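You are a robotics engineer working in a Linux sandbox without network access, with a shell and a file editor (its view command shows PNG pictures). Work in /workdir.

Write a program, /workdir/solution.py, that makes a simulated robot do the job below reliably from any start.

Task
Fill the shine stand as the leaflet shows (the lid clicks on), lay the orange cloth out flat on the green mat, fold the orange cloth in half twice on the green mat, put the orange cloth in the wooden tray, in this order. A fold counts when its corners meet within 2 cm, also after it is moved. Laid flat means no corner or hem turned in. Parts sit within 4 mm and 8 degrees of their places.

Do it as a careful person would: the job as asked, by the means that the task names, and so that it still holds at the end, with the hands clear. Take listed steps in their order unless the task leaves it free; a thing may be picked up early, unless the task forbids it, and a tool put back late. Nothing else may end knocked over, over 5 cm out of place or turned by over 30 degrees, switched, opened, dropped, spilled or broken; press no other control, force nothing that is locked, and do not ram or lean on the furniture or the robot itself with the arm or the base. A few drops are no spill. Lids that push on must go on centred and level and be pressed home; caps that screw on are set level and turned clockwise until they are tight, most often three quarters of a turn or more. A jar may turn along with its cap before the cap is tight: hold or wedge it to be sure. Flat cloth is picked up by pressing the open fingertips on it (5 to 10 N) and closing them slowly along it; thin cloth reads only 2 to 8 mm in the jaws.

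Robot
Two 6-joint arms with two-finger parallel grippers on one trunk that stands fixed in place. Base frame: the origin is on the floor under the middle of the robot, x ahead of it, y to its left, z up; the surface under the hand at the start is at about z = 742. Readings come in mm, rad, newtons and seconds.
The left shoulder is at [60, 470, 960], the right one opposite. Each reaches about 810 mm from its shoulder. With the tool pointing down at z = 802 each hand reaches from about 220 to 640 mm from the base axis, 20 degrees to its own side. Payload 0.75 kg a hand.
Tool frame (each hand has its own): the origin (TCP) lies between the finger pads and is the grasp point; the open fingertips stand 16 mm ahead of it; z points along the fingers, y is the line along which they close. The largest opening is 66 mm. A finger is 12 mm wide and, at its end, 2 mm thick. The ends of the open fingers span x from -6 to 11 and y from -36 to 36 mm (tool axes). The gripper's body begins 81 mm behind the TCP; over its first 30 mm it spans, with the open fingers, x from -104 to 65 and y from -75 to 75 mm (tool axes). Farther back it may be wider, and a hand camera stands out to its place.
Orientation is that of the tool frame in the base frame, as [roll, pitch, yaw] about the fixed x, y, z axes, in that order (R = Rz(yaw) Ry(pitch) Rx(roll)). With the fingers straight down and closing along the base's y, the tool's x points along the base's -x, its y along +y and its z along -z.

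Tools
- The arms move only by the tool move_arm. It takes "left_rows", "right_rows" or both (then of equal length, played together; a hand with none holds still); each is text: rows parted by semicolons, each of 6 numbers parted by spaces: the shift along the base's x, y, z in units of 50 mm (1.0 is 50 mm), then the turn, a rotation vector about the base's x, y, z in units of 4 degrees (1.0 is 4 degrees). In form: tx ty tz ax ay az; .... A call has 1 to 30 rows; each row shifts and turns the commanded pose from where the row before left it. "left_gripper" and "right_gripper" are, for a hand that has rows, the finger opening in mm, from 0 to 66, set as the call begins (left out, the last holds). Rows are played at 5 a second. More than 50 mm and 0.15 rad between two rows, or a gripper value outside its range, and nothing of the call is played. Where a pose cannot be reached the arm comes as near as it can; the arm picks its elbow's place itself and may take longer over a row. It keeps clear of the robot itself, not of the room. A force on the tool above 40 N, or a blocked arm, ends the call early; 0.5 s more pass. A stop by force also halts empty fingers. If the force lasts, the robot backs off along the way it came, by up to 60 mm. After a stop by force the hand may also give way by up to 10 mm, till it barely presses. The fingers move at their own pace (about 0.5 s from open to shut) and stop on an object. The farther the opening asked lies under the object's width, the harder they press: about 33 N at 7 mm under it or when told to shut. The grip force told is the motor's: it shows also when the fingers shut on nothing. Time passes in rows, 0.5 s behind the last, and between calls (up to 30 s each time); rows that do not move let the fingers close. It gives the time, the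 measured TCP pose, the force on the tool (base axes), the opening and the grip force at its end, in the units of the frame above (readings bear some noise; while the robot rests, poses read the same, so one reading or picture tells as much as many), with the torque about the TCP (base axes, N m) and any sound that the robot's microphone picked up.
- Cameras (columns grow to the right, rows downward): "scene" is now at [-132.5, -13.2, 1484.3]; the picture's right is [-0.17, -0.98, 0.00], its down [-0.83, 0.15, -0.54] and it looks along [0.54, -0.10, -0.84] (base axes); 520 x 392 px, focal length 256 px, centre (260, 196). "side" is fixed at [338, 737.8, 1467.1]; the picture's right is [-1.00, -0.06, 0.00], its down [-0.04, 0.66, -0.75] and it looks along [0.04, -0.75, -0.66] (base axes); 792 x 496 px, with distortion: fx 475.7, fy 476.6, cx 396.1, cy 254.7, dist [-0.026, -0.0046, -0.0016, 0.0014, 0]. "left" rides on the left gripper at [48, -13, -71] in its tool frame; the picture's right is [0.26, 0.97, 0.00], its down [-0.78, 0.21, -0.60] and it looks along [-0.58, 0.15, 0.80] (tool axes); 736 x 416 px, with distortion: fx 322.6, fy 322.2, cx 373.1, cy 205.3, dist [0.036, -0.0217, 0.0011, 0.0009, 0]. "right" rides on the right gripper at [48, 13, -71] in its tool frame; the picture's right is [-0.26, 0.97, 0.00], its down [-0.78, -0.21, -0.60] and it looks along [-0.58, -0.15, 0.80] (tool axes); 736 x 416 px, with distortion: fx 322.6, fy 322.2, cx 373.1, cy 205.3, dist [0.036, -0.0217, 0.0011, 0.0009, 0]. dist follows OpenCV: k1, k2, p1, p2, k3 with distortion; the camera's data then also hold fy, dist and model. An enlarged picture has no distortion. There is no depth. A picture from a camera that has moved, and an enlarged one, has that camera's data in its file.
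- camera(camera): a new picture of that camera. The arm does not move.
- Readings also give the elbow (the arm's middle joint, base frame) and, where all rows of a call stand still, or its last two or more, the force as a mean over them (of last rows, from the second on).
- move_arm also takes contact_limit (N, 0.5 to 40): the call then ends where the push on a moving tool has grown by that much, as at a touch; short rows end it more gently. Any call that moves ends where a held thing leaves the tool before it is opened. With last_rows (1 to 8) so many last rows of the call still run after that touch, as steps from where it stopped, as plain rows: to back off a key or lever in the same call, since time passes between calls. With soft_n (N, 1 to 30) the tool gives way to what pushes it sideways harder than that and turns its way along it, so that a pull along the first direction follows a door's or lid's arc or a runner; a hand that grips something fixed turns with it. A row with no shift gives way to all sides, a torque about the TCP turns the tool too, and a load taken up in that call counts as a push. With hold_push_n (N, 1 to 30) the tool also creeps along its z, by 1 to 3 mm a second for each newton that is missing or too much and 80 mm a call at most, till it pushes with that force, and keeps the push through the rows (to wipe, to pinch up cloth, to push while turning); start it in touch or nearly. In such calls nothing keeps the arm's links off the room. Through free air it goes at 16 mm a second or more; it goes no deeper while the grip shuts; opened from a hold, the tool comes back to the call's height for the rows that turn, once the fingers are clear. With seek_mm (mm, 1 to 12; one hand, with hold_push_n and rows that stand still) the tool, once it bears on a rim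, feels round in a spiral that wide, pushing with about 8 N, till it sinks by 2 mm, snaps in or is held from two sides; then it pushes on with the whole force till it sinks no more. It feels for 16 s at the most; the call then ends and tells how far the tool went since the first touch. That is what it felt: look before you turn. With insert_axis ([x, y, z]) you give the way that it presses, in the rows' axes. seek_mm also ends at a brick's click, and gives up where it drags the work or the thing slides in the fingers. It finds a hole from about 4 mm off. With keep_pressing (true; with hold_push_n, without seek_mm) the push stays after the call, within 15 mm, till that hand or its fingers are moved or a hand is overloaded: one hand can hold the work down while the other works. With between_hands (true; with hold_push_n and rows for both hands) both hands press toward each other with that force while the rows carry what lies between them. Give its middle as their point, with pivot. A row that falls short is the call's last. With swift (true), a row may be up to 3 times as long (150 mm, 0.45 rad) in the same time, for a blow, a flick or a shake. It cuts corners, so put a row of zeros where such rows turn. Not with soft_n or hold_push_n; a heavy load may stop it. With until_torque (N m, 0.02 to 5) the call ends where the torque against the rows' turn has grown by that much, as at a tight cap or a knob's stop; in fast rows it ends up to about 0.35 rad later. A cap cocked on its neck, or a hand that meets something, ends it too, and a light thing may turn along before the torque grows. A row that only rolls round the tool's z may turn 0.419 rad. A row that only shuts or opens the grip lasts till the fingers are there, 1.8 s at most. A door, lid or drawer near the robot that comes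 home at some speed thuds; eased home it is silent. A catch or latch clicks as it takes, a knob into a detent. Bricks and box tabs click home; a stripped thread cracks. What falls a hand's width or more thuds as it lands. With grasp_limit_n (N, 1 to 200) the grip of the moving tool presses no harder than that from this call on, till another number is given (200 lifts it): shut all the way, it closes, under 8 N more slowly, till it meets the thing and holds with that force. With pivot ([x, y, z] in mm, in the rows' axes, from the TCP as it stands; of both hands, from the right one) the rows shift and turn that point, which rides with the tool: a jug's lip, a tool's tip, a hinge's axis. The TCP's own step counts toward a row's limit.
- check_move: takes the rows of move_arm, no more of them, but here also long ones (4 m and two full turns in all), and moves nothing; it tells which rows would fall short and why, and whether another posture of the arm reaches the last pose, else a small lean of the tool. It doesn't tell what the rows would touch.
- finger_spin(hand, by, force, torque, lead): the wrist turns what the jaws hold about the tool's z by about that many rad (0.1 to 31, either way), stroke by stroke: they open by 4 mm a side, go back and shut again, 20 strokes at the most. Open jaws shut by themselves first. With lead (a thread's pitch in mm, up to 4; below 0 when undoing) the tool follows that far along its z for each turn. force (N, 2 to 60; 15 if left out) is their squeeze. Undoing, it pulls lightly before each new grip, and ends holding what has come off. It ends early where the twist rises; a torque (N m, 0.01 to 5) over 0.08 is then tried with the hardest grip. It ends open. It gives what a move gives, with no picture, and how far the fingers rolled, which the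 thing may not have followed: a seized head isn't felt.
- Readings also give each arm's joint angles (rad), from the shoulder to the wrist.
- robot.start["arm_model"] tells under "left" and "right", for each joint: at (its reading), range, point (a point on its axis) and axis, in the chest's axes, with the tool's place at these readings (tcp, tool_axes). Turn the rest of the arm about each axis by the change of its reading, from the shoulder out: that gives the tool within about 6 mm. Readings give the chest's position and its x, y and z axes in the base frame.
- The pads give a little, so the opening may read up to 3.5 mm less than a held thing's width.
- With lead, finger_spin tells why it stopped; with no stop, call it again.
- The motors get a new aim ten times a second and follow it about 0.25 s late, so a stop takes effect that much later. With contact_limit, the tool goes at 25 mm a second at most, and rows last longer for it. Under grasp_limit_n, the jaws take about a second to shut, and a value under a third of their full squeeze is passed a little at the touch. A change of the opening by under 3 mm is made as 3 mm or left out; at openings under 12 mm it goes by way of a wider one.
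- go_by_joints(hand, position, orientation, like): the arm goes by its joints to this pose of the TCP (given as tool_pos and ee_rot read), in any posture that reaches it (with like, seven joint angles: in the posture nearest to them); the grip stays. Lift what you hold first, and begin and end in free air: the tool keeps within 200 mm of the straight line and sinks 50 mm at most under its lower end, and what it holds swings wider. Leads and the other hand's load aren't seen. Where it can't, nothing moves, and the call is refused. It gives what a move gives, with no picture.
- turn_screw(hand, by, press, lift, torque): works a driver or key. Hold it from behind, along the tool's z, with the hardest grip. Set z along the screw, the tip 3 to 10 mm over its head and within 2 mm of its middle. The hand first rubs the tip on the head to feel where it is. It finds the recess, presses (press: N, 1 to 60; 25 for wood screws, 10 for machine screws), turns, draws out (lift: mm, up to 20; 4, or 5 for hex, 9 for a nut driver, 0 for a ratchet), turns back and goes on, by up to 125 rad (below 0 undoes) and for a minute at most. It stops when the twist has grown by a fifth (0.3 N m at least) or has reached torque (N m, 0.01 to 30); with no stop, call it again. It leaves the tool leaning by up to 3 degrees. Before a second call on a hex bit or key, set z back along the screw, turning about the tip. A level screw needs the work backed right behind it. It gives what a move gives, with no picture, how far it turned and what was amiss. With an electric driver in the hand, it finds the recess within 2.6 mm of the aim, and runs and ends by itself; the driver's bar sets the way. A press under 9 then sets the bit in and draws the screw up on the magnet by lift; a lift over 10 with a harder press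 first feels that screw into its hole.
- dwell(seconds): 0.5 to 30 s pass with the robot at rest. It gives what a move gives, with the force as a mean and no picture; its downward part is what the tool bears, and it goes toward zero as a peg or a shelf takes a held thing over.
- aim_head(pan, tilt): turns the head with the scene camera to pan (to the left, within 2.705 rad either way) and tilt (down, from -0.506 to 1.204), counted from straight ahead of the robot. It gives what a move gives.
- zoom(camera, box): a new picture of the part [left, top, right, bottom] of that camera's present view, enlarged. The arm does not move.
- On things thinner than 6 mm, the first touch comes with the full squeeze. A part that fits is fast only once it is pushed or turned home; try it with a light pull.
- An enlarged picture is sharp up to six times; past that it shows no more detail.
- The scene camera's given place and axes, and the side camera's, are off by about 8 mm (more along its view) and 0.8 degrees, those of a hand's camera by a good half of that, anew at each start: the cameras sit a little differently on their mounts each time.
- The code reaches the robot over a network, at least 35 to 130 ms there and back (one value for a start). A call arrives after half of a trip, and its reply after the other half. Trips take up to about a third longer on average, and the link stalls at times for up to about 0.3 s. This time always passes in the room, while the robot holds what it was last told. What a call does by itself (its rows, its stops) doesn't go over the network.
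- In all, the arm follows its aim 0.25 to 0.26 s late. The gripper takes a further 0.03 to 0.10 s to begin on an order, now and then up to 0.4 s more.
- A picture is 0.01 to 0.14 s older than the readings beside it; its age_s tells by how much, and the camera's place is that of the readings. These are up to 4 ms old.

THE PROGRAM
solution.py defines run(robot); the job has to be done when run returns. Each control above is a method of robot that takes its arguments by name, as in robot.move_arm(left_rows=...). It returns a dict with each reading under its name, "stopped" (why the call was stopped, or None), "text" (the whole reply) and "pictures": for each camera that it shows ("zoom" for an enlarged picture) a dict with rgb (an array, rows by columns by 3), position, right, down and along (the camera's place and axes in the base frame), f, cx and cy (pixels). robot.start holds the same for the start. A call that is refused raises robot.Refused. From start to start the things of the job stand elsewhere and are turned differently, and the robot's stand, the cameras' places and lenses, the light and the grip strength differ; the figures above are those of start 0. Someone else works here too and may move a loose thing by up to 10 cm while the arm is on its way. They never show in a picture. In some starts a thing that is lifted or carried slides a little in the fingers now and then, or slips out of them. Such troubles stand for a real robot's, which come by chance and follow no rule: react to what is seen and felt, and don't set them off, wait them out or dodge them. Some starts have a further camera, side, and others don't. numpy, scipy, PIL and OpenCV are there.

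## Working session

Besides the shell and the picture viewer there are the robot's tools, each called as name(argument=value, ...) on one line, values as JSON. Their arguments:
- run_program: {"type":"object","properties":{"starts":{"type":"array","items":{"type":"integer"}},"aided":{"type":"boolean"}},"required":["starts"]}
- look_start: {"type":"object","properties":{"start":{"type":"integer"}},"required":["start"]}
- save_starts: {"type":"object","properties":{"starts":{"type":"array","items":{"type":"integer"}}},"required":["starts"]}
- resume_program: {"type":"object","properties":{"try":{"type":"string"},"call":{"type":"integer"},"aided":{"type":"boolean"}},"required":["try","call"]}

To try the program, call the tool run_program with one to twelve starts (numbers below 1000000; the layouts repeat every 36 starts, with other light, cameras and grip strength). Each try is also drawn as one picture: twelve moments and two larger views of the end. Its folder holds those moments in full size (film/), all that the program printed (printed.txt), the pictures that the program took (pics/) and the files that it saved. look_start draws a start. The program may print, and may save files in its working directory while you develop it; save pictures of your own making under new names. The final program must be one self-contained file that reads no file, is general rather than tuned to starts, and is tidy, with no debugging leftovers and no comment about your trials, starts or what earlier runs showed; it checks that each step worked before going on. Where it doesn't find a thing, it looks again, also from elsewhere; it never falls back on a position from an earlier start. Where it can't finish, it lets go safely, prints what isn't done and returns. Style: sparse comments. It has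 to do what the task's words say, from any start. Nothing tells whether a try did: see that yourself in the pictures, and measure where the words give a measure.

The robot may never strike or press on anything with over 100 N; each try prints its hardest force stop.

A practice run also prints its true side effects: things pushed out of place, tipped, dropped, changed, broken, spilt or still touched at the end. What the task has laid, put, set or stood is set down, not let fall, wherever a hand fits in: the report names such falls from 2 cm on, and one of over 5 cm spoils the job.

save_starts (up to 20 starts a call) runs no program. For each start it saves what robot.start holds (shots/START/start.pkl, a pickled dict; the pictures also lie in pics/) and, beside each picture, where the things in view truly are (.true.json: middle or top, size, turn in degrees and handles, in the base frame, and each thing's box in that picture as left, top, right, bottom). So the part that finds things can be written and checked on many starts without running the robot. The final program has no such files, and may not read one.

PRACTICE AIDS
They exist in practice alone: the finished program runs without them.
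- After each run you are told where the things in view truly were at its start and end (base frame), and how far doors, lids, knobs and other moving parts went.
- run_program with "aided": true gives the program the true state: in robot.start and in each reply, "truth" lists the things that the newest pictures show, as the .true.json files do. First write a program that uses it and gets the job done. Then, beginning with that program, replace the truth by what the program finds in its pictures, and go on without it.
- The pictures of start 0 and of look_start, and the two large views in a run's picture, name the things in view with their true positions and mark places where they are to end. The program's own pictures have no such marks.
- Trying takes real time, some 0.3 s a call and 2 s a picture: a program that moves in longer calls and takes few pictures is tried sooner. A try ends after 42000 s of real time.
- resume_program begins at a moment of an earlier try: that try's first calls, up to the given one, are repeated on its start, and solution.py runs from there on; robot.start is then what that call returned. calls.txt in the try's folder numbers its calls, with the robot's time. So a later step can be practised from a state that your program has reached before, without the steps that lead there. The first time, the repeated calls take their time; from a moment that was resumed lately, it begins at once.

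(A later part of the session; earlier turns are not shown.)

View /workdir/tmp/v.png

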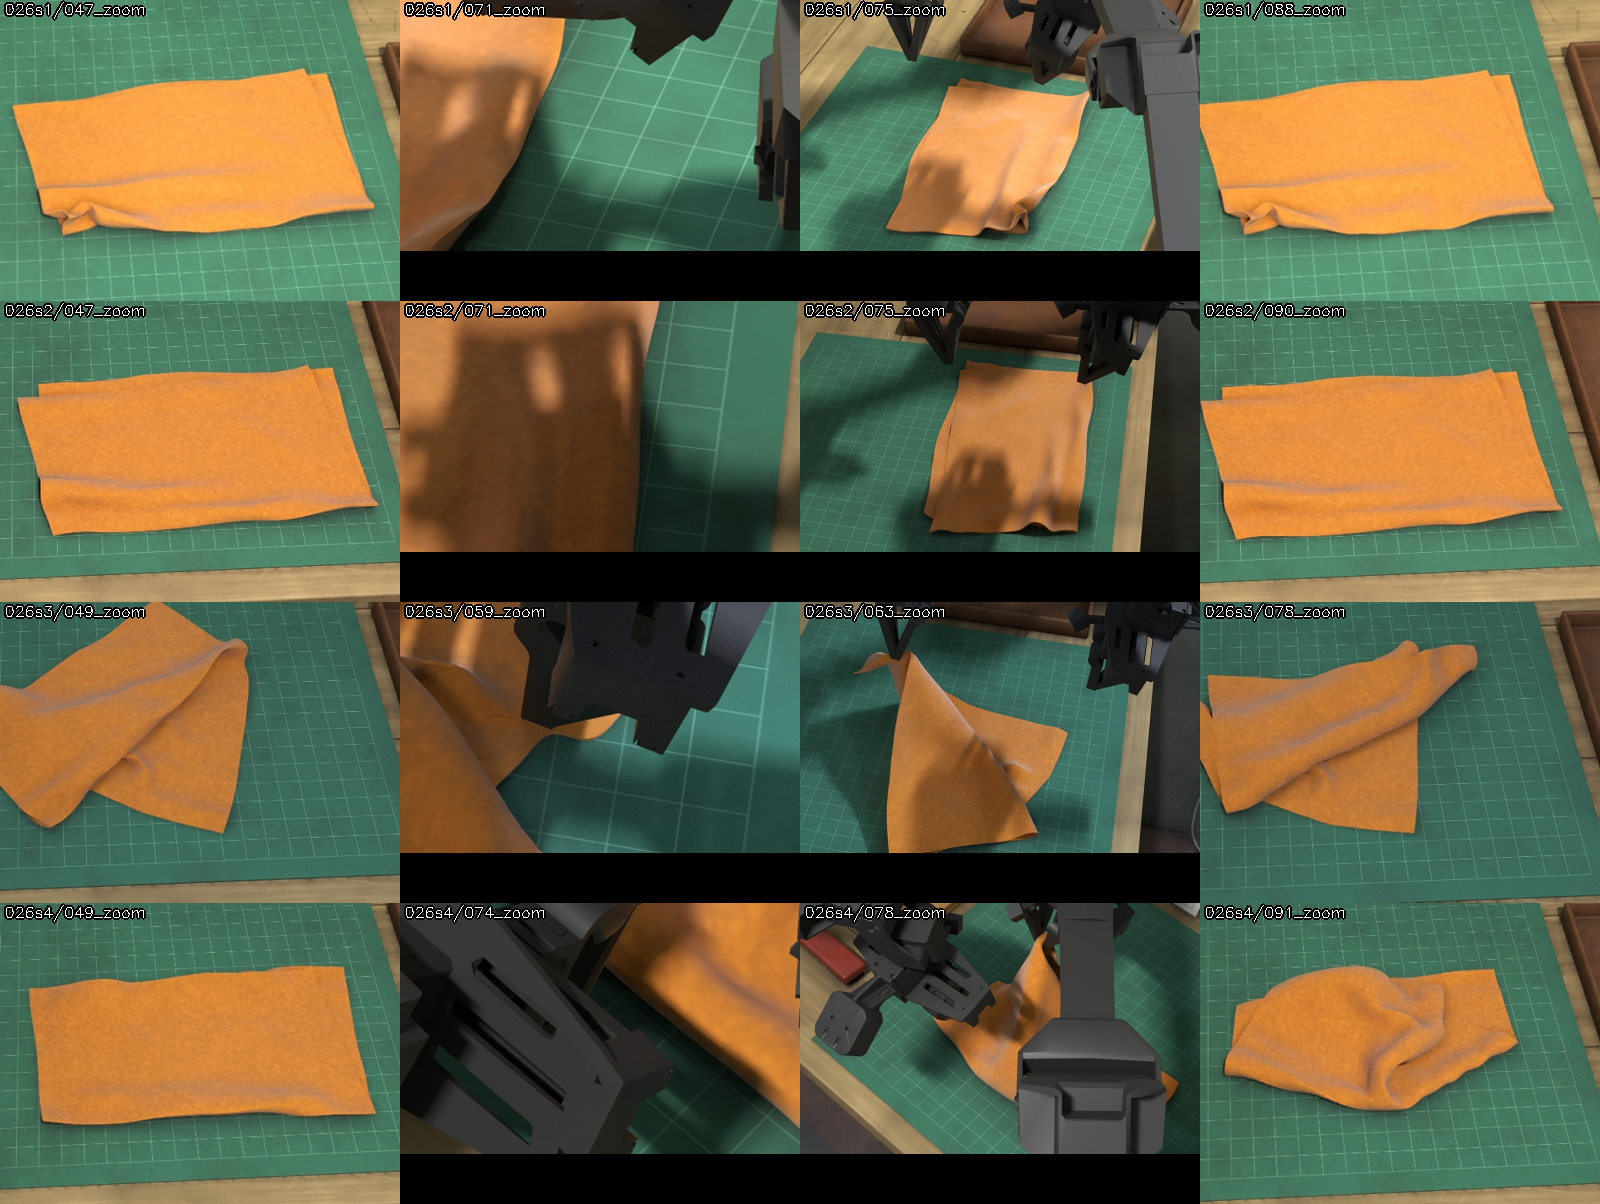

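```bash
cd /workdir && wc -l src/*.py && cat src/core.py
```

```text
  206 src/calib.py
   53 src/clear.py
   96 src/clothvis.py
  478 src/core.py
   79 src/devlib.py
  105 src/exp.py
   36 src/exp2.py
  309 src/fill.py
  186 src/things.py
 1548 total
import copy

import cv2
import numpy as np
from scipy import ndimage
from scipy.optimize import least_squares
from scipy.spatial.transform import Rotation

# ---------------------------------------------------------------- geometry (mm, rad)

UP = np.array([0.0, 0.0, 1.0])
TOOL_DOWN = np.diag([-1.0, 1.0, -1.0])
POSE_SCALE = np.array([1, 1, 1, 0.003, 0.003, 0.003])
MAT_Z = 742.0
TABLE_Z = MAT_Z - 2


def rot(vector):
    return cv2.Rodrigues(np.asarray(vector, float))[0]


def rotvec(matrix):
    return Rotation.from_matrix(matrix).as_rotvec()


def rot_y(angle):
    c, s = np.cos(angle), np.sin(angle)
    return np.array([[c, 0, s], [0, 1, 0], [-s, 0, c]])


def rot_z(angle):
    c, s = np.cos(angle), np.sin(angle)
    return np.array([[c, -s, 0], [s, c, 0], [0, 0, 1]])


def norm(vector):
    return np.linalg.norm(vector, axis=-1)


def unit(vector):
    vector = np.asarray(vector, float)
    return vector / (norm(vector)[..., None] + 1e-12)


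def wrap(angle, period=2 * np.pi):
    return (angle + period / 2) % period - period / 2


def heading(vector):
    return np.arctan2(vector[1], vector[0])


def towards(angle):
    return np.array([np.cos(angle), np.sin(angle), 0.0])


def at_height(point, z):
    return np.array([point[0], point[1], z], float)


def meet_level(origin, rays, z):
    return origin + rays * ((z - origin[2]) / np.minimum(rays[..., 2], -0.02))[..., None]


def segment(a, b, count):
    """Points along a line, and its direction at each."""
    a, b = np.array(a, float), np.array(b, float)
    steps = (np.arange(count)[:, None] + 0.5) / count
    return a + steps * (b - a), np.tile(unit(b - a), (count, 1))


def join(curves):
    return [np.concatenate(column) for column in zip(*curves)]


def rectangle(centre, half_x, half_y, count, trim=0.0):
    signs = np.array([[1, 1, 0], [-1, 1, 0], [-1, -1, 0], [1, -1, 0]])
    corners = centre + signs * [half_x, half_y, 0]
    return join(segment(a + trim * unit(b - a), b - trim * unit(b - a), count)
                for a, b in zip(corners, np.roll(corners, -1, 0)))


def circle(centre, radius, count):
    a = np.arange(count) * 2 * np.pi / count
    return (centre + radius * np.c_[np.cos(a), np.sin(a), 0 * a],
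            np.c_[-np.sin(a), np.cos(a), 0 * a])


def box_distance(points, half, radius):
    """Signed distance in the plane from a rectangle that is grown by radius."""
    out = np.abs(points[..., :2]) - half
    return norm(np.maximum(out, 0)) + np.minimum(out.max(-1), 0) - radius


class Pose:
    def __init__(self, position, axes=None):
        self.p = np.array(position, float)
        self.R = np.eye(3) if axes is None else axes

    def __matmul__(self, other):
        return Pose(self.apply(other.p), self.R @ other.R)

    def apply(self, points):
        return np.asarray(points, float) @ self.R.T + self.p

    def local(self, points):
        return (np.asarray(points, float) - self.p) @ self.R

    def inverse(self):
        return Pose(-self.p @ self.R, self.R.T)

    def shifted(self, shift):
        return Pose(self.p + shift, self.R)

    def moved(self, twist):
        return Pose(self.p + twist[:3], rot(twist[3:6]) @ self.R)

    def twist_to(self, other):
        return np.r_[other.p - self.p, rotvec(other.R @ self.R.T)]

    @property
    def yaw(self):
        return heading(self.R[:, 1]) - np.pi / 2


class Trouble(Exception):
    """A step that could not be done."""


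# ---------------------------------------------------------------- pictures

class View:
    """A picture with the camera that took it."""

    def __init__(self, picture):
        self.rgb = picture["rgb"]
        u, _, v = np.linalg.svd(np.c_[picture["right"], picture["down"], picture["along"]])
        self.pose = Pose(picture["position"], u @ v)
        self.focal = np.array([picture["f"], picture.get("fy", picture["f"])])
        self.centre = np.array([picture["cx"], picture["cy"]]) - 0.5
        self.dist = np.array(picture.get("dist", np.zeros(5)), float)
        self.size = np.array(self.rgb.shape[1::-1])
        self.hidden = np.zeros(self.rgb.shape[:2], np.uint8)

    def placed(self, pose):
        view = copy.copy(self)
        view.pose = pose
        return view

    def moved(self, twist):
        return self.placed(self.pose.moved(twist))

    def project(self, points):
        local = self.pose.local(points)
        depth = np.maximum(local[..., 2], 1e-3)
        x, y = local[..., 0] / depth, local[..., 1] / depth
        if self.dist.any():
            k1, k2, p1, p2, k3 = self.dist
            r = np.minimum(x * x + y * y, 2.2)
            gain = 1 + r * (k1 + r * (k2 + r * k3))
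            a, b = np.clip(x, -2, 2), np.clip(y, -2, 2)
            x = x * gain + 2 * p1 * a * b + p2 * (r + 2 * a * a)
            y = y * gain + p1 * (r + 2 * b * b) + 2 * p2 * a * b
        return np.stack([x, y], -1) * self.focal + self.centre

    def rays(self, pixels):
        flat = (np.asarray(pixels, float) - self.centre) / self.focal
        if self.dist.any():
            flat = cv2.undistortPoints(flat.reshape(-1, 1, 2), np.eye(3), self.dist).reshape(flat.shape)
        return np.concatenate([flat, np.ones(flat.shape[:-1] + (1,))], -1) @ self.pose.R.T

    def on_level(self, pixels, z):
        return meet_level(self.pose.p, self.rays(pixels), z)

    def inside(self, pixels, margin=0):
        return ((pixels >= margin) & (pixels <= self.size - 1 - margin)).all(-1)

    def scale(self, points):
        """Pixels to the millimetre."""
        return self.focal[0] / np.maximum(self.pose.local(points)[..., 2], 1.0)

    def across(self, points, tangents):
        """Pixels of points on a curve, and the curve's normals in the picture."""
        pixels = self.project(points)
        along = unit(self.project(points + 0.2 * tangents) - pixels)
        return pixels, np.c_[-along[:, 1], along[:, 0]]


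def sample(image, pixels):
    shape = pixels.shape[:-1]
    grid = np.clip(pixels, -9999, 9999).reshape(-1, shape[-1], 2).astype(np.float32)
    values = cv2.remap(image, grid[..., 0], grid[..., 1], cv2.INTER_LINEAR, borderMode=cv2.BORDER_REPLICATE)
    return values.reshape(shape + image.shape[2:])


def blur(image, sigma):
    return cv2.GaussianBlur(image.astype(np.float32), (0, 0), sigma)


def disc(radius):
    return cv2.getStructuringElement(cv2.MORPH_ELLIPSE, (2 * int(radius) + 1,) * 2)


def profiles(image, pixels, normals, offsets, spread=(0,)):
    """The image across a curve at each of its pixels, averaged a little along it."""
    along = np.c_[normals[:, 1], -normals[:, 0]][:, None]
    lines = pixels[:, None] + offsets[:, None] * normals[:, None]
    return np.mean([sample(image, lines + step * along) for step in spread], 0)


def peaks(scores, offsets):
    """Offset and height of the highest peak in each row."""
    best = np.clip(scores.argmax(1), 1, len(offsets) - 2)
    a, b, c = (scores[np.arange(len(scores)), best + k] for k in (-1, 0, 1))
    part = np.clip(0.5 * (a - c) / np.minimum(a - 2 * b + c, -1e-9), -1, 1)
    return offsets[best] + part * (offsets[1] - offsets[0]), np.where((b >= a) & (b >= c), b, 0)


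def greenness(rgb):
    smooth = blur(rgb, 0.7) + 6
    red, green, blue = np.moveaxis(smooth, -1, 0)
    return (green - red - 2 * np.maximum(blue - 1.15 * green, 0)) / (green + red)


def largest_blob(mask):
    count, labels, stats, _ = cv2.connectedComponentsWithStats(mask.astype(np.uint8))
    if count < 2:
        return np.zeros(mask.shape, np.uint8)
    return (labels == 1 + stats[1:, cv2.CC_STAT_AREA].argmax()).astype(np.uint8)


def outline(mask):
    contours = cv2.findContours(mask.astype(np.uint8), cv2.RETR_EXTERNAL, cv2.CHAIN_APPROX_NONE)[0]
    return max(contours, key=cv2.contourArea)[:, 0].astype(float)


def solve(residuals, start, scale, **options):
    """Robust least squares with steps sized by scale."""
    scale = np.asarray(scale, float)

    def jacobian(x):
        here = residuals(x)
        return np.array([(residuals(x + step) - here) / step.sum() for step in np.diag(scale * 0.1)]).T

    options = {"loss": "soft_l1", "max_nfev": 25, "xtol": 1e-4, "ftol": 1e-5, **options}
    return least_squares(residuals, start, jacobian, x_scale=scale, **options)


# ---------------------------------------------------------------- arms

UPPER_ARM, ELBOW_OFFSET, FOREARM, HAND = 305.85, 0.196, 300.0, 200.0
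STIFFNESS = np.array([300e3, 300e3, 220e3, 100e3, 100e3, 30e3])  # N mm / rad
FINGERTIP = np.array([3.0, 0.0, 16.0])
# Calibration: joint zeros, camera shift and turn on its mount, shift of the shoulder.
CALIBRATION_SPREAD = np.array([0.025, 0.01, 0.01, 0.05, 0.04, 0.05, 4, 4, 4, 0.008, 0.008, 0.008, 14, 14, 2.5])


class Arm:
    def __init__(self, side, start):
        self.side = side
        model = start["arm_model"][side]
        self.shoulder = np.round(np.add(model["point"][1], start["chest position"]))
        self.sense = np.sign(model["axis"][0][2])
        self.limits = np.delete(model["range"], 2, 0)
        self.calibration = np.zeros(15)
        # How far each joint's command has to lead it while it turns backward, and forward.
        self.lead = np.array([[-3, -26, -23, -4, -5, -8], [3, -4, 0, 4, 5, 8]]) / 1000
        self.drift = np.zeros(6)
        self.push = np.zeros(3)
        self.read(start)
        self.mount_as_read = self.reading.inverse() @ View(start["pictures"][side]).pose
        self.command = self.reading
        self.aim = self.pose

    def read(self, reply):
        axes = Rotation.from_euler("xyz", reply[self.side + "_ee_rot"]).as_matrix()
        self.reading = Pose(reply[self.side + "_tool_pos"], axes)
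        self.joints = self.inverse(self.reading, np.delete(reply[self.side + "_joint angles"], 2))
        self.opening = reply[self.side + "_opening"]
        self.force = np.array(reply.get(self.side + "_mean force", reply[self.side + "_force"]))

    def chain(self, q):
        """Tool pose, and a point and the direction of each joint's axis."""
        waist = rot_z(self.sense * q[0])
        elbow = self.shoulder + waist @ rot_y(q[1] + ELBOW_OFFSET) @ UP * UPPER_ARM
        forearm = waist @ rot_y(q[1] + q[2]) @ rot_z(self.sense * q[3])
        wrist = elbow + forearm[:, 2] * FOREARM
        axes = forearm @ rot_y(q[4]) @ rot_z(self.sense * q[5])
        points = [self.shoulder, self.shoulder, elbow, wrist, wrist, wrist]
        directions = [self.sense * UP, waist[:, 1], waist[:, 1], self.sense * forearm[:, 2],
                      forearm[:, 1], self.sense * axes[:, 2]]
        return Pose(wrist + axes[:, 2] * HAND, axes), np.array(points), np.array(directions)

    def forward(self, q):
        return self.chain(q)[0]

    def inverse(self, pose, near=None):
        wrist = pose.p - pose.R[:, 2] * HAND - self.shoulder
        span = min(norm(wrist), UPPER_ARM + FOREARM - 0.01)
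        lift = np.arccos((span ** 2 + UPPER_ARM ** 2 - FOREARM ** 2) / (2 * span * UPPER_ARM))
        bend = np.arccos((span ** 2 - UPPER_ARM ** 2 - FOREARM ** 2) / (2 * UPPER_ARM * FOREARM))
        q0 = heading(wrist)
        q1 = np.arctan2(norm(wrist[:2]), wrist[2]) - lift - ELBOW_OFFSET
        q2 = bend + ELBOW_OFFSET
        m = (rot_z(q0) @ rot_y(q1 + q2)).T @ pose.R
        q3, q4, q5 = heading(m[:, 2]), np.arccos(np.clip(m[2, 2], -1, 1)), np.arctan2(m[2, 1], -m[2, 0])
        if near is not None and near[4] < 0:
            q3, q4, q5 = wrap(q3 + np.pi), -q4, wrap(q5 + np.pi)
        return np.array([self.sense * q0, q1, q2, self.sense * q3, q4, self.sense * q5])

    def true_pose(self, q, calibration):
        return self.forward(q + calibration[:6]).shifted(calibration[12:])

    def mount(self, calibration):
        return self.mount_as_read.moved(calibration[6:12])

    def camera(self, q, calibration):
        return self.true_pose(q, calibration) @ self.mount(calibration)

    @property
    def pose(self):
        return self.true_pose(self.joints, self.calibration)

    def joints_for(self, pose):
        return self.inverse(pose.shifted(-self.calibration[12:])) - self.calibration[:6]

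    def reaches(self, pose, margin=12.0):
        wrist = pose.p - pose.R[:, 2] * HAND - self.calibration[12:]
        return norm(wrist - self.shoulder) < UPPER_ARM + FOREARM - margin

    def can_take(self, pose):
        q = self.joints_for(pose)
        return (self.reaches(pose) and q[4] > 0.25
                and (q > self.limits[:, 0] + 0.08).all() and (q < self.limits[:, 1] - 0.08).all())

    def outward(self, point):
        return heading(np.asarray(point) - self.shoulder)

    def tool(self, point, yaw, lean=0.0):
        """The tool at point, turned by yaw, its fingers leaning away from the shoulder."""
        out = self.outward(point)
        return Pose(point, rot_z(out) @ rot_y(-lean) @ rot_z(yaw - out) @ TOOL_DOWN)

    @property
    def home(self):
        return self.tool(self.shoulder + [230, 0, 70], 0.0)

    def easy_tool(self, point, yaw, lean=0.0):
        """Like tool, but leaning further where the arm would not reach."""
        while lean < 1.5 and not self.reaches(self.tool(point, yaw, lean), 25):
            lean += 0.03
        return self.tool(point, yaw, lean)

    def give(self, pose):
        """How far each joint yields to a force at the tool."""
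        _, points, directions = self.chain(self.joints_for(pose))
        return np.cross(directions, pose.p - points) / STIFFNESS[:, None]

    def straining(self, pose, force):
        """The pose to aim at so as to push with force while held at pose."""
        return self.true_pose(self.joints_for(pose) + self.give(pose) @ force, self.calibration)

    def row(self, pose, push):
        """The next row, allowing for the sag, friction and give of the joints."""
        q, levers = self.joints_for(pose), self.give(pose)
        change = q - self.joints_for(self.aim) + levers @ (push - self.push)
        self.drift = np.clip(self.drift + change / 0.0015, -1, 1)
        backward, forward = self.lead[0] - [0, 0.02 * (np.sin(q[1]) - 0.2), 0, 0, 0, 0], self.lead[1]
        lead = backward + (forward - backward) * (self.drift + 1) / 2
        twist = self.command.twist_to(self.forward(q + lead + levers @ push))
        twist /= max(1, norm(twist[:3]) / 49.5, norm(twist[3:]) / 0.148)
        self.command, self.aim, self.push = self.command.moved(twist), pose, push
        return " ".join("%.5f" % v for v in np.r_[twist[:3] / 50, np.degrees(twist[3:]) / 4])

    def learn(self):
        """Adapts the leads to what a move in free air fell short by."""
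        miss = np.clip(self.joints_for(self.aim) - self.joints, -0.008, 0.008)
        self.lead += 0.45 * miss * np.array([self.drift < -0.7, self.drift > 0.7])

    def restart(self, command):
        self.aim, self.command, self.push, self.drift = self.pose, command, np.zeros(3), np.zeros(6)

    def line(self, start, goal, count):
        """Poses along a straight line; the tool turns the way that the wrist allows."""
        def split(pose):
            swing = np.cross(-UP, pose.R[:, 2])
            swing = unit(swing) * np.arccos(np.clip(-pose.R[2, 2], -1, 1))
            out = self.outward(pose.p)
            return np.r_[pose.p, swing, out + wrap(Pose(pose.p, rot(-swing) @ pose.R).yaw - out)]

        a, b = split(start), split(goal)
        count = max(count, int(np.ceil(norm((b - a)[3:]) / 0.125)))
        return [Pose(v[:3], rot(v[3:6]) @ rot_z(v[6]) @ TOOL_DOWN) for v in np.linspace(a, b, count + 1)[1:]]


class Rig:
    """The robot, in a frame in which the mat lies level."""

    def __init__(self, robot):
        self.robot = robot
        self.left, self.right = self.arms = [Arm(side, robot.start) for side in ("left", "right")]
        self.head = None
        self.reply = robot.start
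        self.snaps = 0

    def take(self, reply):
        self.reply = reply
        self.snaps += any(line.startswith("heard") and ("snap" in line or "click" in line)
                          for line in reply["text"].splitlines())
        for arm in self.arms:
            arm.read(reply)
        return reply

    def play(self, paths, grip=None, push=None, free=True, **options):
        """Plays equally long lists of poses; each hand's push (N) goes over to push on the way."""
        count = len(next(iter(paths.values())))
        pushes = {arm: np.linspace(arm.push, np.zeros(3) if push is None else push, count + 1)[1:] for arm in paths}
        for first in range(0, count, 30):
            call = dict(options)
            for arm, poses in paths.items():
                rows = map(arm.row, poses[first:first + 30], pushes[arm][first:first + 30])
                call[arm.side + "_rows"] = ";".join(rows)
                if grip is not None:
                    call[arm.side + "_gripper"] = float(grip)
            reply = self.take(self.robot.move_arm(**call))
            if reply["stopped"] or "out of reach" in reply["text"]:
                for arm in paths:
                    self.jump(arm, arm.pose.shifted(2 * UP))
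                return False
        if free and push is None:
            for arm in paths:
                arm.learn()
        return True

    def move(self, routes, step=40.0, rows=1, rest=0, **options):
        """Moves each hand through its list of poses in straight lines, step mm a row."""
        paths = {arm: [arm.aim] for arm in routes}
        for goals in zip(*routes.values()):
            legs = [(arm, paths[arm][-1], goal) for arm, goal in zip(routes, goals)]
            count = max(len(arm.line(a, b, max(rows, int(np.ceil(norm(b.p - a.p) / step))))) for arm, a, b in legs)
            for arm, a, b in legs:
                paths[arm] += arm.line(a, b, count)
        return self.play({arm: path[1:] + path[-1:] * rest for arm, path in paths.items()}, **options)

    def settle(self, goals, tolerance=1.0, tries=4):
        """Corrects the hands in free air until they are at their goals."""
        for _ in range(tries):
            off = [arm for arm, goal in goals.items()
                   if norm(arm.pose.twist_to(goal) * [1, 1, 0.5, 50, 50, 20]) > tolerance]
            if not off:
                break
            for arm in off:
                arm.aim, arm.drift = arm.pose, np.zeros(6)
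            self.move({arm: [goals[arm]] for arm in off}, step=10, rest=1)

    def jump(self, arm, pose):
        """An absolute move, after which the commanded pose is known."""
        q = arm.joints_for(pose) + arm.lead.mean(0)
        command = arm.forward(q)
        try:
            done = not self.take(self.robot.go_by_joints(
                hand=arm.side, position=command.p.tolist(), like=np.insert(q, 2, 0).tolist(),
                orientation=Rotation.from_matrix(command.R).as_euler("xyz").tolist()))["stopped"]
        except self.robot.Refused:
            done = False
        arm.restart(command if done else arm.reading)
        return done

    def park(self, *arms):
        self.move({arm: [arm.home] for arm in arms or self.arms})

    def head_view(self, point, radius):
        """An enlarged picture from the head that reaches radius mm to each side of point."""
        size = self.head.size
        half = np.minimum(radius * self.head.scale(point) * size / size[0], size / 2)
        centre = np.clip(self.head.project(point), half, size - half)
        box = [float(v) for v in np.r_[centre - half, centre + half]]
        return View(self.robot.zoom(camera="scene", box=box)["pictures"]["zoom"]).placed(self.head.pose)
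```

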